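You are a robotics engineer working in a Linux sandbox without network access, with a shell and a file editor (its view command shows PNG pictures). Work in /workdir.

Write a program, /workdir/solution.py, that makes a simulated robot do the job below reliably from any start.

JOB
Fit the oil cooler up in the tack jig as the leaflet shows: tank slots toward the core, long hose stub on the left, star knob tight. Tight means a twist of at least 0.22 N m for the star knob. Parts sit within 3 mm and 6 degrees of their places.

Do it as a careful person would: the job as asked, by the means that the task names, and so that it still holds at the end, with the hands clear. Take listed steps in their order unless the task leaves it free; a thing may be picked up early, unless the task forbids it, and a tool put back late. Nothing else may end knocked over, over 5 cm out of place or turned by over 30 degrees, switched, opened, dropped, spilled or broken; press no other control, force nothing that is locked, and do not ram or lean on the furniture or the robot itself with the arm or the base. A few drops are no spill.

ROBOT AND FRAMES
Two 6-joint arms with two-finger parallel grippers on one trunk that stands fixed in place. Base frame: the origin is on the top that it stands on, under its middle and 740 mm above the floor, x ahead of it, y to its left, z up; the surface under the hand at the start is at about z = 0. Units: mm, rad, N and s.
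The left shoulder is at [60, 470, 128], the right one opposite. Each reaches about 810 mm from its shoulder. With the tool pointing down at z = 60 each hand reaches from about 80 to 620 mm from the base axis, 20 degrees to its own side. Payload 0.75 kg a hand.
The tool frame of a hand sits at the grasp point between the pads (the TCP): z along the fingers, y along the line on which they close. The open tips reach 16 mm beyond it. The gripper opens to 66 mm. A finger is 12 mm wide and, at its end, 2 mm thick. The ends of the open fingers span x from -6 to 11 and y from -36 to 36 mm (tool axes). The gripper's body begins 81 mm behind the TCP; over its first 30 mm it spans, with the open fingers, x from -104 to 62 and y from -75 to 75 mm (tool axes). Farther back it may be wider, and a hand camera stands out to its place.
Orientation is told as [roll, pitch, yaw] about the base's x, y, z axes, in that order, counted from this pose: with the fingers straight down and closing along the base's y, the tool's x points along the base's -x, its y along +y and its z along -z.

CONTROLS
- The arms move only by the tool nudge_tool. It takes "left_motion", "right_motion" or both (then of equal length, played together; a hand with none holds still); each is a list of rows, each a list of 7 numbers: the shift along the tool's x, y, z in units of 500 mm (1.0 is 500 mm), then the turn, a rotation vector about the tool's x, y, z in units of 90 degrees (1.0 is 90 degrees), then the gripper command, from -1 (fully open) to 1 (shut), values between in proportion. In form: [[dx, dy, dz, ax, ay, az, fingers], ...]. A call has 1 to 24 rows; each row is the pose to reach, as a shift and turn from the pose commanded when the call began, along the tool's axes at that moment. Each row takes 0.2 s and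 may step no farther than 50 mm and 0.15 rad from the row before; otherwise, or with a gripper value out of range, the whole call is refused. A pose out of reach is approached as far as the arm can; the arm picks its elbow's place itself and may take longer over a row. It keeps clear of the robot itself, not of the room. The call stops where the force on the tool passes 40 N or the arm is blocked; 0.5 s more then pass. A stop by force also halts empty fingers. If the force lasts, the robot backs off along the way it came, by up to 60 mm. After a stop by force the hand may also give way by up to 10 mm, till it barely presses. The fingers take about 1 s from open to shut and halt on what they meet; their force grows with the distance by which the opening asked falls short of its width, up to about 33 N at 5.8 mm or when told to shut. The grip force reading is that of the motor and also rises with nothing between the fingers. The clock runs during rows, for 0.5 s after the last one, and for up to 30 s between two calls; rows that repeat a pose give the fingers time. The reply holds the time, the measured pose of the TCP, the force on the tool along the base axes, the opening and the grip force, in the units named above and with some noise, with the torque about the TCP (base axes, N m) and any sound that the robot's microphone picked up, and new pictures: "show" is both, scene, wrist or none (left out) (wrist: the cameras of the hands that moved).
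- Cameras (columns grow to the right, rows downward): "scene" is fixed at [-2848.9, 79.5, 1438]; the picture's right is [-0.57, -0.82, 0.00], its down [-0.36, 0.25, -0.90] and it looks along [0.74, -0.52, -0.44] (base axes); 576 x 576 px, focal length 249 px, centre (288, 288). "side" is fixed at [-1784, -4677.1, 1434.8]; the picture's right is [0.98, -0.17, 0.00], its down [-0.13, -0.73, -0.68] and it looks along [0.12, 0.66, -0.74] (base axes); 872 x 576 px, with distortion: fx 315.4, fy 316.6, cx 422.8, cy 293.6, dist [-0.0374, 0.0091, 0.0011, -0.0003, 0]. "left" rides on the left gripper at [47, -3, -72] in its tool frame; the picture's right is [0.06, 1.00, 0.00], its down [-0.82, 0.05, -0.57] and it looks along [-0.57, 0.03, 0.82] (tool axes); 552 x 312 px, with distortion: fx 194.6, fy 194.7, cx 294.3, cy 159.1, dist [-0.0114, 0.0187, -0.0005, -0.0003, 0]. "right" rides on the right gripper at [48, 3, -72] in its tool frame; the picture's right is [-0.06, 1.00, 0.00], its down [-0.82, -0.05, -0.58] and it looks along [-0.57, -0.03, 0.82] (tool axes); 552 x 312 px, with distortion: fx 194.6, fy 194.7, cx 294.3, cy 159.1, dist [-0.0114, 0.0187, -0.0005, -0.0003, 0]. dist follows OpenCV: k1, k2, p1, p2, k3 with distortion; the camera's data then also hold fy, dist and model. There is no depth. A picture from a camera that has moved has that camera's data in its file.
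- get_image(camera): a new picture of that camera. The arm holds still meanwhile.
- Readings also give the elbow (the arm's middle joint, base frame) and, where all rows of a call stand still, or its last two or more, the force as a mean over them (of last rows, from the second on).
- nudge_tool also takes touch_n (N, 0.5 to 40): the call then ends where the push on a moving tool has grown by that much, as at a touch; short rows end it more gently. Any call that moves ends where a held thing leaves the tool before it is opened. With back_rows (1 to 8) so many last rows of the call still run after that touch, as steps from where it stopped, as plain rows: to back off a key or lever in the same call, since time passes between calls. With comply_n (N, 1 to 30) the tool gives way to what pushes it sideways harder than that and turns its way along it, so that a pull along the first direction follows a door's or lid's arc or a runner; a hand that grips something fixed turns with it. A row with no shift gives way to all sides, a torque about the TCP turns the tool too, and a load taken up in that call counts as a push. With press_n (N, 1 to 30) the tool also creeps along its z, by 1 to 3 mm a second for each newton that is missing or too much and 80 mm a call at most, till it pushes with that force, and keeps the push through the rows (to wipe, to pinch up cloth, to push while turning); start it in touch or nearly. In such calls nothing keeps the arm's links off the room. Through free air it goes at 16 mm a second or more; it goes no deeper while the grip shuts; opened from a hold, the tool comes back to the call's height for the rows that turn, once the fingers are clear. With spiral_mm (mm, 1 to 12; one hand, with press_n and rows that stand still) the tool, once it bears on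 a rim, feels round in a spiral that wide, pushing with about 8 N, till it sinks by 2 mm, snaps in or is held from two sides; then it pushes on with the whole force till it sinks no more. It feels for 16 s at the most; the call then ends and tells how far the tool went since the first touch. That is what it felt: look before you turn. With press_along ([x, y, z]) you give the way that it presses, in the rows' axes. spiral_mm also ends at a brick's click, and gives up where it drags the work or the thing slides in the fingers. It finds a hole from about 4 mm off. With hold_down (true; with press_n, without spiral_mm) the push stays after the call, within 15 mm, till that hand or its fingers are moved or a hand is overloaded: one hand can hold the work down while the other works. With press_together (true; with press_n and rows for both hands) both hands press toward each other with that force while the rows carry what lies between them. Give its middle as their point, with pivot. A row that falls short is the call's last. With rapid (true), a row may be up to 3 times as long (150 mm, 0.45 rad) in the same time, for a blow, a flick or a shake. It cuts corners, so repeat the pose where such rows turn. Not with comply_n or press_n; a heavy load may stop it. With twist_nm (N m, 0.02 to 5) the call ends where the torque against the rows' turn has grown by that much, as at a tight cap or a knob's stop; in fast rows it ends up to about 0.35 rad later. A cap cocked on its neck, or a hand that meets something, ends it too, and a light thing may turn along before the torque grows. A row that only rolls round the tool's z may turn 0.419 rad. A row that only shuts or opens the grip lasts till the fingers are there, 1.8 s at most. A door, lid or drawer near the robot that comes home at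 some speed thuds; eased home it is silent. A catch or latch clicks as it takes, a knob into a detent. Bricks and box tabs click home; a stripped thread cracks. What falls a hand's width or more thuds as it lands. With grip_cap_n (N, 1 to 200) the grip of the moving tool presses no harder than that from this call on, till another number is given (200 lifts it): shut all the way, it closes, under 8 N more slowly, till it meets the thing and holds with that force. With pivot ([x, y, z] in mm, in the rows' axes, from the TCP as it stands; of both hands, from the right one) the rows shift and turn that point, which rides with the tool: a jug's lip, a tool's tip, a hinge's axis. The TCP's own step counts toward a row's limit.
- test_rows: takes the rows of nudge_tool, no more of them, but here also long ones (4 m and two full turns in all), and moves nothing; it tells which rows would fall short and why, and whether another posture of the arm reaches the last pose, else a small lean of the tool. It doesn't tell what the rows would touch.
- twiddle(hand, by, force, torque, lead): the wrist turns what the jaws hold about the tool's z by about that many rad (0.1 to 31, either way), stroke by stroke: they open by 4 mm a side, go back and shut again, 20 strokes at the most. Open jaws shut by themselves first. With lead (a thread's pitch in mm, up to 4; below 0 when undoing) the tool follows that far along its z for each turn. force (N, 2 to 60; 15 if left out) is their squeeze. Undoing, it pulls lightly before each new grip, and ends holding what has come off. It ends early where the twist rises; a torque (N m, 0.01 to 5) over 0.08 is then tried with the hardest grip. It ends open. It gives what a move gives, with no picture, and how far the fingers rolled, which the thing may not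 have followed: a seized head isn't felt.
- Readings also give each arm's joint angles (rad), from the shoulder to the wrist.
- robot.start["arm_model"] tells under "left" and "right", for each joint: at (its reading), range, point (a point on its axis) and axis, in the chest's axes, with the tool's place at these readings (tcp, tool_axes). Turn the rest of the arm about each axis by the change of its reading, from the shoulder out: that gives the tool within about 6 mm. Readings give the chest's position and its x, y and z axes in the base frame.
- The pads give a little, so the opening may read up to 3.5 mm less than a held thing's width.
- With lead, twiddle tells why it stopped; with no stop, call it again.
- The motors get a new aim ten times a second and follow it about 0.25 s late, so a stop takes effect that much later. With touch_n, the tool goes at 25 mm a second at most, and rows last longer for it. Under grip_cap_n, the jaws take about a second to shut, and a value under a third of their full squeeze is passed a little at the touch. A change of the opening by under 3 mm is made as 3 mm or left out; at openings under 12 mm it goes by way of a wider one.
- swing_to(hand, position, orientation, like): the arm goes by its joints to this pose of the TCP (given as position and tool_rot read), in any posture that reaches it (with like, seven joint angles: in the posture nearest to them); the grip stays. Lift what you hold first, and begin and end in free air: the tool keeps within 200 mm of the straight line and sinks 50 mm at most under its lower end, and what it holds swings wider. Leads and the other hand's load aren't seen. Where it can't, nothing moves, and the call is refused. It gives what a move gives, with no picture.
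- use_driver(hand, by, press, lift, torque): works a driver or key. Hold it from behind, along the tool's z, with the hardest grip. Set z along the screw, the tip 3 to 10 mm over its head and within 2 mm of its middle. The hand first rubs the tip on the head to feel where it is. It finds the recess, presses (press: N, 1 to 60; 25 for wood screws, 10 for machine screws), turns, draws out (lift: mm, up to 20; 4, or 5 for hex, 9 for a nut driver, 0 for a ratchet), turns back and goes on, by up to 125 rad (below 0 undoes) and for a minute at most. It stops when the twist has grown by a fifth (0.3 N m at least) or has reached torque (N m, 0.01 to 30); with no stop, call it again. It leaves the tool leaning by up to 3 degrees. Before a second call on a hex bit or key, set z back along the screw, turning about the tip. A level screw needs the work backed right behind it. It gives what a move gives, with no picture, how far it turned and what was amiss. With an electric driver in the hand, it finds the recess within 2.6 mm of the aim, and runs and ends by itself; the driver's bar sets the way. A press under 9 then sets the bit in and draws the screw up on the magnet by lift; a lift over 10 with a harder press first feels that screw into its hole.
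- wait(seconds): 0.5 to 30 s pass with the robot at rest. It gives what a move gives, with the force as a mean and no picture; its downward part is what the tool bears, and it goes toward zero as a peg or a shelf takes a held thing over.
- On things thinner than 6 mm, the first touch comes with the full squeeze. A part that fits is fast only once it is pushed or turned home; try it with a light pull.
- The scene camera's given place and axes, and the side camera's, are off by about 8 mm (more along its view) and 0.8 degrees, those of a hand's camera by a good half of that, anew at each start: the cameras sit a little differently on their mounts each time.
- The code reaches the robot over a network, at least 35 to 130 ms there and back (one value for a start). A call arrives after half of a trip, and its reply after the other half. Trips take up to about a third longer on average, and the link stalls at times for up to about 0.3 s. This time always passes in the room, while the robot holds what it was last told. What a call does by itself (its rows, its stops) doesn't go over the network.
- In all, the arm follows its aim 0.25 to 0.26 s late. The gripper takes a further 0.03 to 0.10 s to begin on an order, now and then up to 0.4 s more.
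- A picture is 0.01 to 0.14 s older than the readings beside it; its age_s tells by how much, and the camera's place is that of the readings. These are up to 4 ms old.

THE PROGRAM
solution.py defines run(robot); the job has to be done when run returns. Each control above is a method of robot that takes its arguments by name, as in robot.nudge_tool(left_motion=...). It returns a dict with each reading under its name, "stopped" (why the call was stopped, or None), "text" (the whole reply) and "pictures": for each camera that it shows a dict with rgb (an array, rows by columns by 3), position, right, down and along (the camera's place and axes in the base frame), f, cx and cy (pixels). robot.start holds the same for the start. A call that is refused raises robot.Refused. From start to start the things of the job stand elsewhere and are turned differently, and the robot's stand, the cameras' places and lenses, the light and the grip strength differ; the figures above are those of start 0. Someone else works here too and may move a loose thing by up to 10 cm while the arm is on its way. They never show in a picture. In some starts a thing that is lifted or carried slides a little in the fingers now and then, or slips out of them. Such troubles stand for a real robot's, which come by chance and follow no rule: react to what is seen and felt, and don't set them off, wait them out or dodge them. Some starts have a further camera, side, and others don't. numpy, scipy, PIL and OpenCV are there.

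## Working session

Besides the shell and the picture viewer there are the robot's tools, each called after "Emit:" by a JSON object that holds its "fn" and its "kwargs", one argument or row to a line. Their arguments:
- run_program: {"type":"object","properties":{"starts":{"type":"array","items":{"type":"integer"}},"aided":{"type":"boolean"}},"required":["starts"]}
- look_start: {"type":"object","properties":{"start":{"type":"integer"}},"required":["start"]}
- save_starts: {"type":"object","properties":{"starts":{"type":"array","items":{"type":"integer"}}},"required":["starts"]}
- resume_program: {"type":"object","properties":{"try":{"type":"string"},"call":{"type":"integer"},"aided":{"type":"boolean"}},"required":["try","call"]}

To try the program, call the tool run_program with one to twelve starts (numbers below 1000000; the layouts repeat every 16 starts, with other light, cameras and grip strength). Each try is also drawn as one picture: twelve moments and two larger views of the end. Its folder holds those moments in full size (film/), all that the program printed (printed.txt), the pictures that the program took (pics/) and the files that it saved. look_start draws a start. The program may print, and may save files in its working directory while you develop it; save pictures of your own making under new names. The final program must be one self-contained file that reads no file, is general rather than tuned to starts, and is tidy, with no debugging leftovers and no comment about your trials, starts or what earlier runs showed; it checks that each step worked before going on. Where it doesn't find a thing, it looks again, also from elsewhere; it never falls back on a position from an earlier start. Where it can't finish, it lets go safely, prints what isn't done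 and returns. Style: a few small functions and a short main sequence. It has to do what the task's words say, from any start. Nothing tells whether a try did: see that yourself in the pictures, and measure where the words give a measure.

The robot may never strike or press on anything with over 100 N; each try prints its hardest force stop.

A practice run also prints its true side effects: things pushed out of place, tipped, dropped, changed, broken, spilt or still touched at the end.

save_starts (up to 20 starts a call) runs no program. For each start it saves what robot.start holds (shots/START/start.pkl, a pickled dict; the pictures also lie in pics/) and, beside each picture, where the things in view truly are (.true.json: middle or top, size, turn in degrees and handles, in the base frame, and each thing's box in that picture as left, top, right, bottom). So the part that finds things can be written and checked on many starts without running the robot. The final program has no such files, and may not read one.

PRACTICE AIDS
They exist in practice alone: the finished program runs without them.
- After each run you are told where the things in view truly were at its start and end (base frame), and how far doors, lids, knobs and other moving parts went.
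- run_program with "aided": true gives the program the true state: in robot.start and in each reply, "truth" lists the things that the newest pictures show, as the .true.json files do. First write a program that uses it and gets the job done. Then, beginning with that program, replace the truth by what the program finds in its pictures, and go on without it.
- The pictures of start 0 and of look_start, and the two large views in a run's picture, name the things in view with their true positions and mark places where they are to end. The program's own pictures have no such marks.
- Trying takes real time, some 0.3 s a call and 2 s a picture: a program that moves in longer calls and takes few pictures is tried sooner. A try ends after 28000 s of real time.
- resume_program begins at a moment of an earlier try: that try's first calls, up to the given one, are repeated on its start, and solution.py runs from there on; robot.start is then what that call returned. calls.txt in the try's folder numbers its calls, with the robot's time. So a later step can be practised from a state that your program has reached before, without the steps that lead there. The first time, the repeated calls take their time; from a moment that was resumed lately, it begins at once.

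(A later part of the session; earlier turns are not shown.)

```bash
cd /workdir && ls && wc -l src/*.py && cat src/a_geometry.py src/b_vision.py
```

```text
__pycache__
ba.py
build.py
cr2.py
crop.py
devtail.py
dv.py
est.py
fd.py
h1.py
h2.py
hd.py
kin.py
mont.py
mv.py
old
pics
prog.py
pv.py
runs
shapes.py
shots
show.py
slips.py
sm.py
solution.py
src
start0
sub.py
t1.py
t10.py
t11.py
t12.py
t13.py
t14.py
t15.py
t16.py
t17.py
t18.py
t19.py
t2.py
t20.py
t21.py
t3.py
t4.py
t5.py
t6.py
t7.py
t8.py
t9.py
tmp
tr.py
vis.py
x_a.py
x_all.py
x_drop.py
x_k.py
x_r.py
x_spiral.py
x_survey.py
x_sw.py
  284 src/a_geometry.py
  190 src/b_vision.py
  196 src/c_arm.py
  201 src/d_bench.py
  114 src/e_plan.py
  279 src/f_actions.py
  108 src/g_main.py
 1372 total
"""Fits the oil cooler up in its tack jig, guided by the two hand cameras.

Every thing is a wire model that is fitted to the edges in the pictures.  The fingers and the jig calibrate
the cameras and the arms.  Poses are 4 x 4 matrices in the base frame; lengths are in mm, angles in rad.
"""
from collections import Counter, namedtuple
from contextlib import suppress
from copy import copy
from functools import cached_property, lru_cache
from itertools import pairwise, product

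import cv2
import numpy as np
from numpy.linalg import inv, norm, solve
from scipy.spatial import ConvexHull
from scipy.spatial.transform import Rotation


NOTES=[] #D
def note(*a): #D
    NOTES.append(' '.join('%.2f'%x if isinstance(x,(float,np.floating)) else str(x) for x in a)) #D
def est(*a): pass #D
def dg(x): return np.r_[x[:3],np.degrees(x[3:])].round(1) #D
def shown(view,*items): NOTES.append((view,items)) #D
class Trouble(Exception):
    """A step did not work."""


# ---------------------------------------------------------------- poses

def pose(place=(0, 0, 0), axes=np.eye(3)):
    T = np.eye(4)
    T[:3, :3], T[:3, 3] = axes, place
    return T


def shift(x=0, y=0, z=0):
    return pose((x, y, z))


def turn(axis, angle):
    """The turn about axis 0, 1 or 2."""
    i, j, T = (axis + 1) % 3, (axis + 2) % 3, np.eye(4)
    T[i, i], T[i, j], T[j, i], T[j, j] = np.cos(angle), -np.sin(angle), np.sin(angle), np.cos(angle)
    return T


def motion(x):
    """The pose for a shift and a rotation vector."""
    return pose(x[:3], cv2.Rodrigues(np.array(x[3:], float))[0])


def offset(A, B):
    """The shift and rotation vector from A to B, in A's axes."""
    D = inv(A) @ B
    return np.r_[D[:3, 3], Rotation.from_matrix(D[:3, :3]).as_rotvec()]


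def motions(xs):
    Ts = np.tile(np.eye(4), (len(xs), 1, 1))
    Ts[:, :3, :3], Ts[:, :3, 3] = Rotation.from_rotvec(xs[:, 3:]).as_matrix(), xs[:, :3]
    return Ts


def apply(T, points):
    return points @ T[:3, :3].T + T[:3, 3]


def apart(A, B):
    return norm(A[:2, 3] - B[:2, 3])


def heading(T):
    return np.arctan2(T[1, 0], T[0, 0])


def level(T):
    """The pose that stands flat on the table under T."""
    return shift(*T[:2, 3]) @ turn(2, heading(T))


DOWN = turn(1, np.pi)


# ---------------------------------------------------------------- models

class Shape:
    """Points on edges (place, direction, normal if it is a round side's outline, weight) and convex solids."""

    def __init__(self, edges=np.zeros((0, 10)), solids=()):
        self.edges, self.solids = edges, list(solids)

    def __add__(self, other):
        return Shape(np.vstack([self.edges, other.edges]), self.solids + other.solids)

    def at(self, T):
        R, e = T[:3, :3], self.edges
        return Shape(np.c_[apply(T, e[:, :3]), e[:, 3:6] @ R.T, e[:, 6:9] @ R.T, e[:, 9]],
                     [planes @ inv(T) for planes in self.solids])

    @cached_property
    def planes(self):
        return np.vstack(self.solids).astype(np.float32), np.cumsum([0] + [len(s) for s in self.solids[:-1]])

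    @cached_property
    def corners(self):
        """The corners of the box round the edges, down to z = 0."""
        points = np.vstack([self.edges[:, :3], (0, 0, 0)])
        return np.array(list(product(*zip(points.min(0), points.max(0)))))

    def gap(self, points):
        """How far the nearest of the points is outside the solids, up to 100 mm."""
        planes, first = self.planes
        low, high = points.min(0), points.max(0)
        bounds = planes[:, :3].clip(0) @ low + planes[:, :3].clip(None, 0) @ high + planes[:, 3]
        gap, points = 100.0, np.vstack([points.T, np.ones(len(points))])
        for bound, k in sorted(zip(np.maximum.reduceat(bounds, first), range(len(first)))):
            if bound < gap:
                gap = min(gap, (self.solids[k] @ points).max(0).min())
        return gap

    def hides(self, eye, points):
        if not self.solids:
            return np.zeros(len(points), bool)
        planes, first = self.planes
        slope = planes[:, :3] @ (points - eye).T.astype(np.float32) + np.float32(1e-9)
        meet = -(planes @ np.float32([*eye, 1]) + np.float32(0.25))[:, None] / slope
        enter = np.maximum.reduceat(meet * (slope < 0), first)
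        return (enter < np.minimum.reduceat(np.where(slope > 0, meet, np.float32(1)), first).clip(None, 1)).any(0)


def union(shapes):
    return sum(shapes, Shape())


def line(a, b, weight=1.0, normal=(0, 0, 0)):
    along = np.subtract(b, a)
    count = max(1, round(norm(along) / 2)) if weight else 0
    places = a + np.outer(np.arange(count) + 0.5, along / max(count, 1))
    return Shape(np.c_[places, np.tile([*along / norm(along), *normal, weight], (count, 1))])


def loop(corners, weight=1.0):
    return union(line(a, b, weight) for a, b in zip(corners, np.roll(corners, -1, 0)))


def rect(x0, x1, y0, y1, z):
    return np.array([[x0, y0, z], [x1, y0, z], [x1, y1, z], [x0, y1, z]], float)


def circle(x, y, z, radius, angles=np.arange(12) * np.pi / 6):
    return np.c_[x + radius * np.cos(angles), y + radius * np.sin(angles), np.full(len(angles), z)]


def ring(x, y, z, radius, weight=1.0, start=0.0, sweep=2 * np.pi):
    count = max(2, round(max(radius / 2, 1.6) * sweep))
    angles = start + (np.arange(count) + 0.5) * sweep / count
    return Shape(np.c_[circle(x, y, z, radius, angles), circle(0, 0, 0, 1, angles + np.pi / 2),
                       np.tile([0, 0, 0, weight], (count, 1))])


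def solid(*corners):
    return Shape(solids=[np.unique(ConvexHull(np.vstack(corners)).equations.round(6), axis=0)])


def prism(lower, upper, top=1.0, side=0.0, bottom=0.0):
    sides = union(line(a, b, side) for a, b in zip(lower, upper))
    return loop(upper, top) + sides + loop(lower, bottom) + solid(lower, upper)


def box(x0, x1, y0, y1, z0, z1, *weights):
    return prism(rect(x0, x1, y0, y1, z0), rect(x0, x1, y0, y1, z1), *weights)


def rod(x, y, z0, z1, radius, weight=1.0):
    sides = union(line((x, y, z0) + radius * n, (x, y, z1) + radius * n, weight, n)
                  for n in circle(0, 0, 0, 1, np.arange(16) * np.pi / 8))
    return sides + solid(circle(x, y, z0, radius), circle(x, y, z1, radius))


def jig_shape():
    """The jig, with its origin on the table under the core's middle, y along the core and x toward the post."""
    shape = box(-45, 90, -155, 155, 0, 11.8, 1, 0, 0.3) + box(60.4, 79.8, -13.7, 13.7, 12, 98, 1, 0.5, 0.3)
    shape += rod(42, 0, 12, 121, 4, 0.4) + ring(42, 0, 122.5, 3) + rod(70, 0, 98, 110, 3) + ring(70, 0, 112.4, 1.6)
    profile = [(20.7, 12), (34.5, 12), (34.5, 38.1), (24.7, 38.1), (20.7, 32.2)]
    for a, b in product((1, -1), repeat=2):
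        shape += prism(*(np.array([(a * x, b * y, z) for x, z in profile]) for y in (40.2, 63.9)), 1, 1, 1)
        shape += rod(a * 11, b * 133, 12, 22, 3, 0.5) + ring(a * 11, b * 133, 24.3, 1.6, 0.5)
    return shape


def knob_shape():
    lobe = ring(14.9, 0, 27, 4.95, 0.7, -1.4, 2.8) + ring(0, 0, 27, 15.2, 0.7, 0.36, 0.33)
    lobe += ring(14.9, 0, 14.8, 6, 1, -1.7, 3.4) + rod(15, 0, 15.3, 25.5, 5.3, 0)
    lobes = union(lobe.at(turn(2, k * np.pi / 3)) for k in range(6))
    return lobes + ring(0, 0, 27, 4.35, 2) + rod(0, 0, 24, 27, 15.2, 0) + rod(0, 0, 0, 24, 10, 0)


def finger_shape(opening):
    """The outline of both fingers in the tool's frame."""
    shape = Shape()
    for side in (1, -1):
        def at(x, y, z):
            return x, side * (opening / 2 + y), z
        shape += line(at(8.8, 1.7, 13.7), at(17.5, 21.1, -30)) + line(at(-1.1, -0.2, 13.7), at(-18.9, 4.8, -35))
        shape += line(at(8.8, -0.2, 13.7), at(-1.1, -0.2, 13.7), 3)
    return shape


@lru_cache
def hand_points(opening):
    """Points on the outside of the hand, in the tool's frame."""
    def skin(near, far, spacing):
        rims = [np.vstack([np.linspace(a, b, int(np.ptp(far, axis=0).max() / spacing) + 2)
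                           for a, b in zip(corners, np.roll(corners, -1, 0))]) for corners in (near, far)]
        return np.vstack(np.linspace(*rims, int((near[0, 2] - far[0, 2]) / spacing) + 2))
    finger = np.vstack([skin(rect(-3, 9, 0, 2.5, TIP), rect(-21, 21, 0, 25, -40), 6),
                        skin(rect(-21, 21, 0, 25, -40), rect(-26, 26, 0, 25, -81), 9)]) + (0, opening / 2, 0)
    body = [(-32, 32, -75, 75, -81, -115), (-104, -32, -28, 28, -92, -140), (32, 62, -20, 20, -62, -110)]
    return np.vstack([finger, finger * (1, -1, 1)]
                     + [skin(rect(*b[:4], b[4]), rect(*b[:4], b[5]), 12) for b in body])


TIP, PAD = 15.0, 3.5        # the fingertips' middle along the tool's z and x
JIG = jig_shape()
LEAFLET = line((0, -210, 0), (0, 210, 0)) + solid(rect(0, 195, -212, 212, 0), rect(85, 105, -212, 212, 267))
ROBOT = rod(0, 0, 0, 600, 68, 0) + rod(60, 470, 0, 30, 105, 0) + rod(60, -470, 0, 30, 105, 0)
CLUTTER = solid(rect(-200, 900, -900, 900, 0), rect(-200, 900, -900, 900, 65))      # room for things not seen

# levels: heights of the clearest edges.  turns: how many ways round it fits.  width, grip: between the fingers,
# and the fingertips' x and z on it.  depth: how far it goes down from the first touch to its seat.
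# tipped: how far it is from upright.
Kind = namedtuple("Kind", "name levels turns width grip depth shape tipped", defaults=[0])
FOOT = Kind("foot plate", (3.7, 16), 1, 33.4, (-13, 7), 12.3,
            box(-31, 31, -20, 20, 0, 3.7) + ring(21, 11, 3.7, 3.7, 2) + ring(21, -11, 3.7, 3.7, 2)
            + box(-27.7, 1.6, -16.7, 16.7, 3.7, 13.7, 0.3)
            + prism(rect(-27.7, 1.6, -16.7, 16.7, 13.7), rect(-26.3, 0.2, -15.3, 15.3, 16.1)))
CORE = Kind("core", (86,), 2, 40, (0, 72), 26, box(-79.7, 79.7, -19.9, 19.9, 0, 86, 1, 0.3, 0.3))
TANK = Kind("tank", (76,), 1, 40, (0, 58), 12,
            box(-18, 18, -19.9, 19.9, 0, 76, 1, 0.3, 0.4)
            + union(loop(rect(-15.2, 15.2, -17.2, 17.2, z)) for z in (0, 76)))
LID = Kind("lid", (12,), 2, 40, (0, 8), 6,
           box(-18.1, 18.1, -19.8, 19.8, 6, 12, 1, 0, 0.2) + ring(0, 0, 12, 9.75) + box(-15, 15, -17, 17, 0, 6, 0))
STUB = Kind("long hose stub", (44,), 12, 18.8, (0, 28), 8,
            ring(0, 0, 44, 6.15) + ring(0, 0, 44, 9.05) + rod(0, 0, 11, 43, 9.6, 0.3)
            + ring(0, 0, 10.2, 13.15) + rod(0, 0, 8, 10.2, 13, 0) + rod(0, 0, 0, 8, 9.4, 0))
BOSS = Kind("short boss", (24,), 12, 26, (0, 12), 8,
            ring(0, 0, 24, 6.1) + ring(0, 0, 24, 12.1) + rod(0, 0, 8, 23.5, 13, 0.2)
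            + ring(0, 0, 8, 13, 0.2) + rod(0, 0, 0, 8, 9.4, 0))
STRAP = Kind("strap", (10,), 1, 26, (0, 2.5), 24.5,
             box(-47, 47, -13, 13, 0, 10, 1, 0.3, 0.5) + ring(9, 0, 10, 4.75, 2) + ring(37, 0, 10, 3.75, 2))
KNOB = Kind("star knob", (27,), 6, 38, (PAD, 13), 7, knob_shape())
STACKED = LID, STUB, BOSS       # these sit in another part, which can shift and rock


def fallen(kind, shape, angle, spin, width, grip):
    """The kind as it rests after a fall: spun about its axis, then tipped toward x; the angles are in degrees."""
    rest = turn(1, np.radians(angle)) @ turn(2, np.radians(spin)) @ shift(z=-kind.levels[-1] / 2)
    heights = apply(rest, shape.edges[:, :3])[:, 2]
    return Kind(kind.name, (np.ptp(heights),), kind.turns if angle == 180 else 1, width, grip, 0,
                shape.at(shift(z=-heights.min()) @ rest), np.radians(angle))


def fallen_kinds():
    """For each kind's name, the ways in which it may rest after a fall, with the edges that show then."""
    foot = FOOT.shape + loop(rect(-31, 31, -20, 20, 0)) + ring(21, 11, 0, 3.7, 2) + ring(21, -11, 0, 3.7, 2)
    lid = box(-18.1, 18.1, -19.8, 19.8, 6, 12, 0.3, 0, 1) + ring(0, 0, 6, 9.75, 0.5)
    lid += loop(rect(-14.5, 14.5, -16.5, 16.5, 0), 0.7) + loop(rect(-11.5, 11.5, -13.5, 13.5, 0), 0.7)
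    spigot = ring(0, 0, 0, 6.1) + ring(0, 0, 0, 8.3) + rod(0, 0, 2, 8, 9.4) + ring(0, 0, 8, 13)
    stub, boss = STUB.shape + spigot + rod(0, 0, 11, 43, 9.6, 0.7), BOSS.shape + spigot + rod(0, 0, 8, 23.5, 13, 0.8)
    knob = KNOB.shape + ring(0, 0, 0, 9.7) + ring(0, 0, 0, 4.2) + rod(0, 0, 0, 15, 10)
    knob += union(rod(x, y, 16, 26, 5.8, 0.5) for x, y, _ in circle(0, 0, 0, 15)[::2])
    return {FOOT.name: [fallen(FOOT, foot, 180, 0, 40, (14, 6))],
            CORE.name: [fallen(CORE, CORE.shape + loop(rect(-79.7, 79.7, -19.9, 19.9, 0)), 90, 90, 159, (0, 20))],
            TANK.name: [fallen(TANK, TANK.shape, 90, 0, 40, (14, 15)), fallen(TANK, TANK.shape, 90, 90, 36, (14, 17))],
            LID.name: [fallen(LID, lid, 180, 0, 40, (6, 1.5))],
            STUB.name: [fallen(STUB, stub, 96, 0, 19, (5, 6)), fallen(STUB, stub, 180, 0, 19, (0, 16))],
            BOSS.name: [fallen(BOSS, boss, 90, 0, 26, (1, 7)), fallen(BOSS, boss, 180, 0, 26, (0, 4))],
            STRAP.name: [],
            KNOB.name: [fallen(KNOB, knob, 59, 90, 41, (3, 12)), fallen(KNOB, knob, 90, 90, 41, (3, 12)),
                        fallen(KNOB, knob, 180, 0, 38, (0, 2))]}


FALLEN = fallen_kinds()


# ---------------------------------------------------------------- fitting models to pictures

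Fit = namedtuple("Fit", "pose quality seen information")


class View:
    """A picture of a hand's camera, with the arm's joint readings and the part that the fingers leave free."""

    def __init__(self, arm, picture):
        self.arm, self.joints, self.opening = arm, arm.joints, arm.opening
        self.image = picture["rgb"] * np.float32(100 / max(np.median(picture["rgb"][:120]), 40))
        self.focal = np.array([picture["f"], picture["fy"]])
        self.centre = np.array([picture["cx"], picture["cy"]]) - 0.5
        self.distortion = picture["dist"]
        self.update()

    def update(self):
        """Takes the camera's pose and the fingers' place in the picture from the arm's calibration."""
        self.camera = self.arm.true(self.joints) @ self.arm.mount
        self.free = np.ones(self.image.shape[:2], np.uint8)
        outline = np.array([(-1.1, -0.2, 13.7), (8.8, -0.2, 13.7), (8.8, 1.7, 13.7), (18.5, 23, -35), (22, 22, -43)])
        for side in (1, -1):
            corners = np.vstack([(-23, 6, -46), outline]) + (0, self.opening / 2, 0)
            uv = self.project(apply(inv(self.arm.mount), corners * (1, side, 1)))
            uv = np.vstack([uv, uv[-1] + (side * 500, 0), (uv[-1, 0] + side * 500, 999), uv[0] + 5 * (uv[0] - uv[1])])
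            cv2.fillPoly(self.free, [uv.round().astype(np.int32)], 0)
        self.free = cv2.erode(self.free, np.ones((7, 7), np.uint8))

    def project(self, points):
        """Pixels of points that are given in the camera's frame."""
        x, y = (points[..., k] / np.maximum(points[..., 2], 1) for k in (0, 1))
        k1, k2, p1, p2 = self.distortion[:4]
        r = np.minimum(x * x + y * y, 6)
        scale = 1 + k1 * r + k2 * r * r + 2 * p1 * y + 2 * p2 * x
        return np.stack([x * scale + p2 * r, y * scale + p1 * r], -1) * self.focal + self.centre

    def pixels(self, points):
        return self.project(apply(inv(self.camera), points))

    def sample(self, uv, image=None):
        uv = uv.astype(np.float32)
        return cv2.remap(self.image if image is None else image, uv[..., 0], uv[..., 1],
                         cv2.INTER_CUBIC if image is None else cv2.INTER_NEAREST)

    def cells(self, uv):
        """The rows and columns nearest to these pixels."""
        return tuple(uv[..., k].clip(0, self.free.shape[1 - k] - 1).round().astype(int) for k in (1, 0))

    def shows(self, uv, before_fingers=False):
        inside = ((uv > 4) & (uv < np.subtract(self.free.shape[::-1], 5))).all(-1)
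        return inside & ((self.free[self.cells(uv)] > 0) | before_fingers)

    @cached_property
    def edge_maps(self):
        """For eight directions, how clearly each pixel lies near an edge with that normal."""
        strength, angle = edge_field(cv2.GaussianBlur(self.image, (0, 0), 0.7))
        energies = (strength * np.maximum(2 * np.cos(angle - k * np.pi / 4) - 1, 0) for k in range(8))
        return np.array([cv2.GaussianBlur(e / (e + 36), (0, 0), 1.4) for e in energies])

    def visible(self, shape, T, others):
        """The shape's visible edge points, with their pixels, their normals in the picture and their weights."""
        to_camera, eye = inv(self.camera) @ T, (inv(T) @ self.camera)[:3, 3]
        edges, sight = shape.edges, shape.edges[:, :3] - eye
        edges = edges[abs((edges[:, 6:9] * sight).sum(1)) < 0.195 * norm(sight, axis=1)]
        inside = apply(to_camera, edges[:, :3])
        between = abs(apply(self.arm.mount, inside)[:, 1]) < self.opening / 2 + 1.5
        edges = edges[self.shows(self.project(inside), between) & (inside[:, 2] > 15)]
        edges = edges[~shape.hides(eye, edges[:, :3]) & ~others.hides(self.camera[:3, 3], apply(T, edges[:, :3]))]
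        uv = self.project(apply(to_camera, edges[:, :3]))
        along = self.project(apply(to_camera, edges[:, :3] + edges[:, 3:6])) - uv
        length = norm(along, axis=1) + 1e-9
        return edges[:, :3], uv, along[:, ::-1] * (1, -1) / length[:, None], edges[:, 9] * np.minimum(length, 1)

    def match(self, shape, T, others, reach):
        """For each visible point: how its pixel follows the pose, how far off the edge is, and two weights."""
        points, uv, normal, weight = self.visible(shape, T, others)
        if not len(points):
            return np.zeros((0, 9))
        steps = np.arange(-reach - 1, reach + 1.1, 0.5)
        across = uv[:, None] + steps[:, None] * normal[:, None]
        profile = sum(self.sample(across + k * normal[:, None, ::-1] * (1, -1)) for k in (-1, 0, 1)) / 3
        slope, steps = norm(profile[:, 2:] - profile[:, :-2], axis=2), steps[2:-2]
        a, b, c = slope[:, :-2], slope[:, 1:-1], slope[:, 2:]
        peaks = b * (b >= a) * (b > c)
        best = np.arange(len(b)), (peaks * np.exp(-(steps / reach) ** 2)).argmax(1)
        error = steps[best[1]] + 0.25 * (a - c)[best] / np.minimum((a - 2 * b + c)[best], -1e-6)
        to_camera = inv(self.camera) @ T
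        inside = apply(to_camera, points)
        pull = normal * self.focal / inside[:, 2:]
        pull = np.c_[pull, -(pull * inside[:, :2]).sum(1) / inside[:, 2]] @ to_camera[:3, :3]
        clear = peaks[best] ** 2 / (peaks[best] ** 2 + 100)
        return np.c_[pull, np.cross(points, pull), error * (clear > 0), weight * clear, weight]

    def score(self, shape, T, others, changes):
        """How well the shape's edges meet the picture's after each of the changes of its pose."""
        points, _, normal, weight = self.visible(shape, T, others)
        every = slice(None, None, len(points) // 250 + 1)
        direction = (np.arctan2(normal[every, 1], normal[every, 0]) * 8 / np.pi).round().astype(int) % 8
        moved = (inv(self.camera) @ T @ changes).astype(np.float32)
        inside = points[every].astype(np.float32) @ moved[:, :3, :3].transpose(0, 2, 1) + moved[:, None, :3, 3]
        return self.edge_maps[(direction, *self.cells(self.project(inside)))] @ weight[every]


def edge_field(image):
    """The energy of the colour gradient and twice its direction."""
    gx, gy = cv2.Sobel(image, -1, 1, 0) / 8, cv2.Sobel(image, -1, 0, 1) / 8
    return cv2.cartToPolar((gx * gx - gy * gy).sum(2), 2 * (gx * gy).sum(2))


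def refine(views, shape, T, expected, spread, others=Shape(), reaches=(4, 3, 2, 2)):
    """Moves the shape from T onto the edges; spread tells how far it may be from the expected pose."""
    prior = np.diag(np.array(spread, float) ** -2)
    for reach in reaches:
        rows = np.vstack([view.match(shape, T, others, reach) for view in views])
        slopes, error, step = rows[:, :6], rows[:, 6], np.zeros(6)
        for _ in range(4):
            weight = rows[:, 7] / (1 + ((error - slopes @ step) / (0.3 * reach)) ** 2) ** 2
            information = slopes.T @ (slopes * weight[:, None])
            step = solve(information + prior, slopes.T @ (weight * error) - prior @ offset(expected, T))
        T = T @ motion(step)
    return Fit(T, weight.sum() / (rows[:, 8].sum() + 3), rows[:, 8].sum(), information)


def merit(fit):
    return fit.quality ** 2 * fit.seen


def locate(views, shape, expected, spread, others=Shape()):
    """The best fit of the shape, searched for coarsely and then finely within the spread round the expected pose."""
    def score(changes):
        return sum(view.score(shape, expected, others, motions(changes.reshape(-1, 6))) for view in views)

    draws = np.random.default_rng(0).normal(size=(3000, 6)) * spread
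    fine = draws[np.argsort(-score(draws))[:20], None] + 0.15 * draws[:100]
    scores = score(fine).reshape(20, 100)
    best = fine[range(20), scores.argmax(1)][np.argsort(-scores.max(1))[:3]]
    fits = [refine(views, shape, T, expected, spread, others) for T in (expected, *expected @ motions(best))]
    return max(fits, key=merit)


def sight(view, shape, spread, others=Shape()):
    """The camera's true pose, from a shape whose place in the base frame is known."""
    fit = locate([view], shape.at(inv(view.camera)), view.camera, spread, others)
    return fit._replace(pose=view.camera @ inv(fit.pose) @ view.camera)


# ---------------------------------------------------------------- searching the table

CELL = 2.0
TABLE_X, TABLE_Y = np.meshgrid(np.arange(-30, 680, CELL), np.arange(-500, 600, CELL), indexing="ij")


def from_above(view, z):
    """The picture as laid on the level plane at height z, and how well it shows each cell."""
    points = np.dstack([TABLE_X, TABLE_Y, np.full_like(TABLE_X, z)]).astype(np.float32)
    uv, rays = view.pixels(points), points - view.camera[:3, 3].astype(np.float32)
    steepness = -rays[..., 2] / norm(rays, axis=2)
    return view.sample(uv), (view.shows(uv) * (steepness - 0.5).clip(0, 0.3)).astype(np.float32)


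def edge_plan(views, z):
    """The edges on which the views agree at height z, as two maps: cosine and sine of twice their direction."""
    total, count = 0, 0.1
    for view in views:
        image, weight = from_above(view, z)
        energy, angle = edge_field(image)
        strength = weight * energy / (energy + 25)
        total, count = total + np.dstack([strength * np.cos(angle), strength * np.sin(angle)]), count + weight
    return cv2.GaussianBlur(total / count[..., None], (0, 0), 0.7)


def candidates(plans, shape, yaws, count):
    """The poses on the table, with their scores, at which the shape's level edges fit the edge plans best."""
    level = abs(shape.edges[:, 5]) < 0.1
    layers = [Shape(shape.edges[level & (abs(shape.edges[:, 2] - z) < 1.2)]) for z in plans]
    half, scores = int(norm(shape.edges[:, :2], axis=1).max() / CELL) + 1, []
    for yaw in yaws:
        score = 0
        for layer, plan in zip(layers, plans.values()):
            edges, kernel = layer.at(turn(2, yaw)).edges, np.zeros((2 * half + 1, 2 * half + 1, 2), np.float32)
            angle, cells = 2 * np.arctan2(-edges[:, 4], edges[:, 3]), (edges[:, :2] / CELL + half).round().astype(int)
            np.add.at(kernel, tuple(cells.T), np.c_[np.cos(angle), np.sin(angle)] * edges[:, 9:])
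            score += sum(cv2.filter2D(plan[..., k], -1, kernel[..., k]) for k in (0, 1))
        scores.append(score / np.float32(union(layers).edges[:, 9].sum()))
    best, which = np.max(scores, 0), np.argmax(scores, 0)
    peaks = np.argwhere(best == cv2.dilate(best, np.ones((15, 15))))
    peaks = peaks[np.argsort(-best[tuple(peaks.T)])[:count]]
    return [(best[i, j], shift(TABLE_X[i, j], TABLE_Y[i, j]) @ turn(2, yaws[which[i, j]])) for i, j in peaks]
```

```bash
cd /workdir && cat src/c_arm.py src/d_bench.py
```

```text
# ---------------------------------------------------------------- the arms

UPPER_ARM, ELBOW_LEAD, FOREARM, HAND = 305.94, np.arctan(0.2), 300.0, 199.7
JOINT_MIN = np.array([-2.7, -1.8, 0.38, -1.7, 0.1, -3.03])
JOINT_MAX = np.array([2.7, 1.21, 3.09, 1.7, 2.19, 3.03])
SLACK = np.array([2, 11, 7, 4, 6, 3]) / 1000        # how far friction holds each joint back
SAG = np.array([0, 17, 8, 0, 0, 0]) / 1000          # how far weight draws it on
FULL_OPENING = 66.0


def forward(shoulder, q):
    return (pose(shoulder) @ turn(2, q[0]) @ turn(1, q[1]) @ shift(60, 0, 300) @ turn(1, q[2] - np.pi / 2)
            @ shift(FOREARM) @ turn(0, q[3]) @ turn(1, q[4]) @ turn(0, q[5]) @ shift(HAND) @ turn(1, np.pi / 2))


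def inverse(shoulder, T):
    wrist = T[:3, 3] - HAND * T[:3, 2] - shoulder
    span = min(norm(wrist), UPPER_ARM + FOREARM - 0.01)
    lead = np.arccos((UPPER_ARM ** 2 + span ** 2 - FOREARM ** 2) / (2 * UPPER_ARM * span))
    bend = np.arccos((span ** 2 - UPPER_ARM ** 2 - FOREARM ** 2) / (2 * UPPER_ARM * FOREARM))
    q = np.arctan2(wrist[1], wrist[0]), np.arctan2(norm(wrist[:2]), wrist[2]) - lead - ELBOW_LEAD, bend + ELBOW_LEAD
    M = (turn(2, q[0]) @ turn(1, q[1] + q[2] - np.pi / 2)).T[:3, :3] @ T[:3, :3] @ turn(1, -np.pi / 2)[:3, :3]
    return np.r_[q, np.arctan2(M[1, 0], -M[2, 0]), np.arccos(M[0, 0].clip(-1, 1)), np.arctan2(M[0, 1], M[0, 2])]


def camera_pose(picture):
    axes = np.c_[picture["right"], picture["down"], picture["along"]]
    return pose(picture["position"], Rotation.from_matrix(axes).as_matrix())


class Arm:
    """One arm.  Its poses are true ones: the readings with the calibrated joint errors added."""

    def __init__(self, robot, side):
        self.robot, self.side = robot, side
        self.sign = 1 if side == "left" else -1
        self.shoulder = np.array([60.0, 470 * self.sign, 128])
        self.errors, self.trim, self.grip = np.zeros(6), -SAG, FULL_OPENING
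        self.aim, self.wanted, self.load, self.tried = self.read(robot.start), None, None, []
        self.mount = self.given_mount = inv(self.aim) @ camera_pose(robot.start["pictures"][side])

    def read(self, reply):
        axes = Rotation.from_euler("xyz", reply[self.side + "_tool_rot"]).as_matrix()
        reading = pose(reply[self.side + "_position"], axes) @ DOWN
        self.joints, self.opening = inverse(self.shoulder, reading), reply[self.side + "_grip_width"]
        self.twist, self.elbow = reply[self.side + "_wrist_torque"][2], reply[self.side + "_joint angles"][3]
        return reading

    def true(self, joints):
        return forward(self.shoulder, joints + self.errors)

    @property
    def tool(self):
        return self.true(self.joints)

    @property
    def cargo(self):
        return self.load.shape.at(self.tool) if self.load else Shape()

    def above(self, T):
        return self.tool[2, 3] - T[2, 3]

    def solve(self, T):
        return inverse(self.shoulder, T) - self.errors

    def reaches(self, T, margin=0.1):
        q = self.solve(T)
        return (q > JOINT_MIN + margin).all() and (q < JOINT_MAX - margin).all()

    def look(self):
        """Takes a picture.  After settle, it also learns how far the joints have fallen short."""
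        picture = self.robot.get_image(camera=self.side)["pictures"][self.side]
        self.joints = (self.joints + inverse(self.shoulder, camera_pose(picture) @ inv(self.given_mount))) / 2
        if self.wanted is not None:
            short, self.wanted = (self.wanted - self.joints).clip(-0.03, 0.03), None
            self.trim = self.trim + short - 0.4 * short.clip(-0.003, 0.003)
        return View(self, picture)

    def nudge(self, poses, **options):
        """Commands these poses, one row each.  Returns why the arm stopped short, or None."""
        fingers = 1 - 2 * self.grip / FULL_OPENING
        rows = np.array([[*offset(self.aim, T) / np.repeat([500, np.pi / 2], 3), fingers] for T in poses])
        reply = self.robot.nudge_tool(**{self.side + "_motion": rows.round(9).tolist()}, **options)
        reading = self.read(reply)
        self.aim, self.wanted = reading if reply["stopped"] else poses[-1], None
        if "out of reach" in reply["text"]:
            self.aim = forward(self.shoulder, self.joints + self.trim)
            raise Trouble("the %s arm does not reach far enough" % self.side)
        if self.load and not self.holds(self.load.kind):
            lost, self.load = self.load, None
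            raise Trouble("the %s has left the hand" % lost.kind.name)
        return reply["stopped"]

    def play(self, path, pace=1.0, **options):
        """Commands these joint angles one after the other.  Returns why the arm stopped short, or None."""
        poses, last = [], inverse(self.shoulder, self.aim)
        for q in np.clip(path, JOINT_MIN, JOINT_MAX):
            course = [forward(self.shoulder, between) for between in np.linspace(last, q, 9)]
            steps = np.array([offset(a, b) for a, b in pairwise(course)]) / np.repeat([45, 0.14], 3)
            count = int(8 * norm(steps.reshape(-1, 3), axis=1).max() / pace) + 1
            poses += [forward(self.shoulder, between) for between in np.linspace(last, q, count + 1)[1:]]
            last = q
        for first in range(0, len(poses), 24):
            stopped = self.nudge(poses[first:first + 24], **options)
            if stopped:
                return stopped
        return None

    def go(self, path):
        if self.play(path):
            raise Trouble("the %s arm met something on its way" % self.side)

    def swing(self, q):
        """Commands these joint angles outright, whatever the command and the posture were, if there is a way."""
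        T = forward(self.shoulder, q)
        angles = Rotation.from_matrix((T @ DOWN)[:3, :3]).as_euler("xyz")
        with suppress(self.robot.Refused):
            reply = self.robot.swing_to(hand=self.side, position=T[:3, 3].tolist(), orientation=angles.tolist(),
                                        like=np.insert(q, 2, 0).tolist())
            reading = self.read(reply)
            self.aim = reading if reply["stopped"] else T

    def relax(self):
        """Commands the hand to where it is, so that it neither presses nor creeps on."""
        self.go([self.joints + self.trim])

        self.relax()
        self.grip = min(opening, FULL_OPENING)
        self.nudge([self.aim] * 5)

    def holds(self, kind):
        return -7 < self.opening - kind.width < 4

    def lead(self, T):
        """How far each joint's command has to be ahead while the tool sinks at T."""
        return SLACK * np.where(self.solve(T) - self.solve(shift(z=2) @ T) > -2e-4, 1, -1)

    def settle(self, T, way=()):
        """Comes down on T slowly, with every joint's slack taken up the same way."""
        q, lead = self.solve(T) + self.trim, self.lead(T)
        back = self.solve(shift(z=4) @ T) + self.trim - 0.003 * np.sign(lead)
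        if not self.reaches(T, 0):
            raise Trouble("the %s arm does not reach far enough" % self.side)
        self.go([*way, *[back - 1.5 * lead] * 3, *np.linspace(back, q, 4) + lead, q + lead])
        self.wanted = self.solve(T)

    def sink(self, T, depth, step):
        """Goes straight down from T, step mm at a time, as long as the hand follows."""
        lead, done = self.trim + self.lead(T), 0
        for reach in np.linspace(0, depth, int(np.ceil(depth / step / 5)) + 1)[1:]:
            path = [self.solve(shift(z=-z) @ T) + lead for z in (*np.linspace(done, reach, 6)[1:], reach)]
            if self.play(path) or self.above(T) > 11 - reach:
                break
            done = reach

    def feel_in(self):
        """Presses lightly and feels round in a spiral till the load sinks into its seat."""
        self.relax()
        self.nudge([self.aim] * 2, press_n=6, spiral_mm=4, press_along=(-self.tool[2, :3]).tolist())
        self.swing(self.joints + self.trim)

    def rise(self, *heights):
        """Goes straight up through these heights above where the hand is."""
        start = self.tool
        self.go([self.solve(self.raised(start, start[2, 3] + z)) + self.trim for z in heights])

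    def raised(self, T, z):
        """T at height z, drawn in toward the shoulder if it would be out of reach."""
        T = shift(z=z - T[2, 3]) @ T
        wrist = T[:3, 3] - HAND * T[:3, 2] - self.shoulder
        return shift(*wrist[:2] * min(0, np.sqrt(594 ** 2 - wrist[2] ** 2) / norm(wrist[:2]) - 1)) @ T

    def climb(self, T, z, detour):
        """The joint angles from T up to height z and then, with a detour, out to where it is clear of the trunk."""
        rise = max(z - T[2, 3], 0)
        poses = [self.raised(T, T[2, 3] + h) for h in np.linspace(0, rise, int(rise / 30) + 2)]
        poses.append(self.raised(shift(detour * max(220 - T[0, 3], 0)) @ T, T[2, 3] + rise))
        return np.unwrap([self.solve(P) for P in poses], axis=0).clip(JOINT_MIN, JOINT_MAX)

    def route(self, goal, obstacles):
        """The commands for the lowest way up, across and down to the goal that keeps the hand and its load clear."""
        start, points, obstacles = self.tool, hand_points(max(self.grip, round(self.opening))), obstacles + CLUTTER
        if self.load:
            shape = self.load.kind.shape
            points = np.vstack([points, apply(self.load.pose, np.vstack([shape.edges[:, :3], shape.corners]))])
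        for margin, z, detour in product((12, 1), np.arange(95, 330, 15), (False, True)):
            up, down = self.climb(start, z, detour), self.climb(goal, z, detour)[::-1]
            corners = [*up[-2:], *down[:2]]
            across = np.vstack([np.linspace(a, b, int(abs(a - b).max() / 0.05) + 2) for a, b in pairwise(corners)])
            if all(obstacles.gap(apply(shift(z=-15) @ self.true(q), points)) > margin for q in across):
                self.last_route=(margin,z,detour) #D
                return np.vstack([up[1:], down[:-1]]) + self.trim
        raise Trouble("there is no free way for the %s arm" % self.side)


# ---------------------------------------------------------------- what stands on the bench

PITCH, THREAD = 1.25, 7.5       # the stud's pitch, and how far the knob has to go down on it

# The leaflet's steps: each part with its seat's place and turn on the jig.  The knob's is at the thread's start.
STEPS = [(FOOT, 0, 112, 12, 90), (FOOT, 0, -112, 12, -90), (CORE, 0, 0, 12, 90),
         (TANK, 0, 99, 16, 90), (TANK, 0, -99, 16, -90), (LID, 0, 99, 86, 90), (LID, 0, -99, 86, -90),
         (STUB, 0, 99, 90, 90), (BOSS, 0, -99, 90, -90), (STRAP, 33, 0, 98, 0), (KNOB, 42, 0, 108 + THREAD, 90)]

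# The places from which each hand looks at the table, as outlook takes them.  It rests at the last one.
SURVEY = [(200, -76, 280, 20, 10), (330, -72, 280, 20, -40), (480, -64, 230, 0, 0), (450, -45, 270, 0, -10),
          (400, -36, 270, 10, -30), (420, -25, 270, 10, 10), (350, -30, 270, 20, 40), (330, -12, 280, 20, -30),
          (180, -12, 280, 20, 0)]
FLAT = 3, 3, 0.01, 1e-4, 1e-4, 0.1      # how far a thing that stands on the table may be from a first guess


def outlook(arm, radius, bearing, z, tilt, yaw):
    """A tool pose round the arm's shoulder; the angles are in degrees."""
    return (shift(*arm.shoulder[:2], z) @ turn(2, arm.sign * np.radians(bearing)) @ shift(radius)
            @ turn(2, arm.sign * np.radians(yaw)) @ turn(1, np.radians(tilt)) @ DOWN)


def jig_guesses(views, yaws):
    return [T for _, T in candidates({12: cv2.GaussianBlur(edge_plan(views, 12), (0, 0), 2)}, JIG, yaws, 3)]


def part_guesses(views, kind):
    """Where a part of this kind may be: a score, the kind, the kind as which it rests there, and its pose."""
    for form in [kind] + FALLEN * (kind is TANK):
        plans = {z: edge_plan(views, z) for z in form.levels}
        step = 4 / norm(form.shape.edges[:, :2], axis=1).max() if form.turns < 12 else 1
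        for score, T in candidates(plans, form.shape, np.arange(0, 2 * np.pi / form.turns, step), 6):
            yield score * (1 if form is kind else 0.75), kind, form, T


def root_information(fit, floor):
    """The matrix that weighs a pose's difference from a fit, which is trusted no better than floor."""
    covariance = inv(fit.information / 4 + np.diag(np.repeat([1e-4, 10.0], 3))) + np.diag(np.repeat(floor, 3) ** 2)
    return np.linalg.cholesky(inv(covariance)).T


class Part:
    """A part with its pose.  While it is held, that is in the tool's frame, and grip is the tool's intended pose on it.

    A tank is not sure until it has been seen on which side its slots are.
    """

    def __init__(self, kind, T):
        self.kind, self.pose, self.grip, self.sure = kind, T, None, kind is not TANK

    @property
    def shape(self):
        return self.kind.shape.at(self.pose)

    @property
    def on_jig(self):
        return apply(self.pose, self.kind.shape.corners)[:, 2].min() > 8


class Bench:
    def __init__(self, robot):
        self.arms = [Arm(robot, "left"), Arm(robot, "right")]
        self.jig, self.leaflet, self.loose, self.fitted = None, Shape(), [], []
        self.sightings, self.mounts, self.last_taken = [], {}, np.eye(4)

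    def survey(self, arm, variation):
        """Pictures of the arm's side of the table; each variation takes them from other places."""
        views, change, arm.grip = [], np.multiply((-25, 4, 0, 0, 20), np.sin(2.2 * variation)), FULL_OPENING
        for place in [*SURVEY[:-1] + change, SURVEY[-1]]:
            arm.go([arm.solve(outlook(arm, *place)) + arm.trim] * 3)
            views.append(arm.look())
        return views

    def find_mount(self, arm, views):
        """Where the camera sits on the hand, from the fingers in the mean of the pictures."""
        mean = copy(views[0])
        mean.image, mean.camera = np.mean([view.image for view in views], 0), arm.given_mount
        mean.free = np.ones_like(mean.free)
        for spread in ((4, 4, 9), (2, 2, 4)):
            fit = sight(mean, finger_shape(mean.opening), [*spread, 0.005, 0.005, 0.005])
            mean.camera = fit.pose
        note('mount',arm.side,fit.quality,offset(arm.given_mount,fit.pose)) #D
        arm.mount, self.mounts[arm] = fit.pose, (fit.pose, root_information(fit, (0.15, 0.001)))
        for view in views:
            view.update()

    def find_jig(self, views):
        """The jig's pose as one arm's views have it, with each view's true camera pose for that jig."""
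        best = None
        for T in jig_guesses(views, np.radians(np.arange(0, 360, 4))):
            near = sorted(views, key=lambda view: -view.visible(JIG, T, Shape())[3].sum())[:4]
            fits = [sight(view, JIG.at(T), np.repeat([8, 0.025], 3)) for view in near]
            worth = sum(map(merit, fits))
            note('  jig?',T[:2,3],round(worth),np.array([f.quality for f in fits])) #D
            if best is None or worth > best[0]:
                best = worth, T, zip(near, fits)
        self.jig = best[1]
        for view, fit in best[2]:
            self.note_sighting(view, fit)

    def note_sighting(self, view, fit):
        if fit.quality > 0.38 and fit.seen > 80:
            camera = inv(self.jig) @ fit.pose
            self.sightings.append((view.arm, view.joints, camera, root_information(fit, (0.7, 0.002))))

    def calibrate(self):
        """Finds the joints' errors, the cameras' mounts and the jig's place that explain all sightings of the jig."""
        def misfit(x):
            self.jig, priors = shift(*x[:2]) @ turn(2, x[2]), []
            for arm, values in zip(self.arms, x[3:].reshape(2, 12)):
                mount, root = self.mounts[arm]
                arm.errors, arm.mount = values[:6], mount @ motion(values[6:])
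                priors += [values[:6] / 0.04, root @ values[6:]]
            return np.array(priors + [root @ offset(self.jig @ camera, arm.true(joints) @ arm.mount)
                                      for arm, joints, camera, root in self.sightings])

        x = np.r_[self.jig[:2, 3], heading(self.jig),
                  np.ravel([[arm.errors, offset(self.mounts[arm][0], arm.mount)] for arm in self.arms])]
        for tolerance in (50, 10, 4, 4):
            error = misfit(x)
            weight = np.repeat(1 / np.hypot(1, norm(error, axis=1) / tolerance), 6)
            slopes = np.array([(misfit(x + step) - error).ravel() / 1e-5 for step in 1e-5 * np.eye(len(x))]).T
            x = x - np.linalg.lstsq(slopes * weight[:, None], error.ravel() * weight, rcond=None)[0]
        r=misfit(x) #D
        misfit(x)
        note('cal',self.jig[:2,3],np.degrees(x[2]).round(2),norm(r,axis=1).round(1),[(a.errors*1000).round() for a in self.arms],*[offset(self.mounts[a][0], a.mount)*[1,1,1,1e3,1e3,1e3] for a in self.arms]) #D

    def get_bearings(self, views):
        """Calibrates the arms and finds the jig and the leaflet."""
        self.sightings = []
        for arm in self.arms:
            own = [view for view in views if view.arm is arm]
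            self.find_mount(arm, own)
            self.find_jig(own)
        self.calibrate()
        self.sightings = []
        for view in views:
            view.update()
            self.note_sighting(view, sight(view, JIG.at(self.jig), np.repeat([2, 0.005], 3)))
        if any(sum(sighting[0] is arm for sighting in self.sightings) < 3 for arm in self.arms):
            self.jig = None
            raise Trouble("the jig is not found")
        self.calibrate()
        for view in views:
            view.update()
        self.find_leaflet(views)

    def follow_jig(self, views):
        """Finds the jig anew, in case it has been pushed along with what is fitted in it."""
        work, yaws = self.work().at(inv(self.jig)), heading(self.jig) + np.radians(np.arange(-32, 33, 4))
        guesses = self.jig, jig_guesses(views, yaws)[0]
        fits = [refine(views, work, T, T, FLAT, reaches=(6, 4, 3, 2, 2)) for T in guesses]
        jig = max(fits, key=lambda fit: fit.quality).pose
        note('follow',[f.quality for f in fits],dg(offset(self.jig,jig))) #D
        for part in self.fitted:
            part.pose = jig @ inv(self.jig) @ part.pose
        self.jig = jig

    @property
    def missing(self):
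        return [step[0] for step in STEPS[len(self.fitted):]]

    def seat(self, step=None):
        """The seat for this step, or for the next one.

        A stacked part mostly follows the one below it, and a lid keeps a little away from the core's edge.
        """
        step = len(self.fitted) if step is None else step
        kind, x, y, z, yaw = STEPS[step]
        seat = self.jig @ shift(x, y, z) @ turn(2, np.radians(yaw))
        if kind in STACKED:
            below = self.fitted[step - 2]
            seat[:2, 3] += 0.6 * (below.pose @ shift(z=below.kind.levels[-1]) - seat)[:2, 3]
        return seat @ shift(0.6 * (kind is LID))

    def work(self, but=None):
        """The jig with all that is fitted in it."""
        jig = Shape() if self.jig is None else JIG.at(self.jig)
        return jig + union(part.shape for part in self.fitted if part is not but)

    def things(self, but=None):
        return self.work(but) + self.leaflet + ROBOT + union(part.shape for part in self.loose if part is not but)

    def find_leaflet(self, views):
        for score, T in candidates({0: edge_plan(views, 0)}, LEAFLET, np.radians(np.arange(-40, 41, 2)), 1):
            if score > 0.6 and apart(T, self.jig) > 200:
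                self.leaflet = LEAFLET.at(T)

    def find_parts(self, views):
        """Finds the missing parts on the table, the clearest first.  A part that lies on the jig is kept as known."""
        self.loose = [part for part in self.loose if part.on_jig]
        wanted = Counter(self.missing) - Counter(part.kind for part in self.loose)
        guesses = [guess for kind in wanted for guess in part_guesses(views, kind)]
        for score, kind, form, T in sorted(guesses, key=lambda guess: -guess[0]):
            middle = apply(T, form.shape.edges[:, :3] * (0.3, 0.3, 0.5))
            if wanted[kind] and score > 0.36 and self.things().gap(middle) > 0:
                self.loose.append(Part(form, refine(views, form.shape, T, T, FLAT).pose))
                wanted[kind] -= 1
                note('found',form.name,score,T[:2,3]) #D
```

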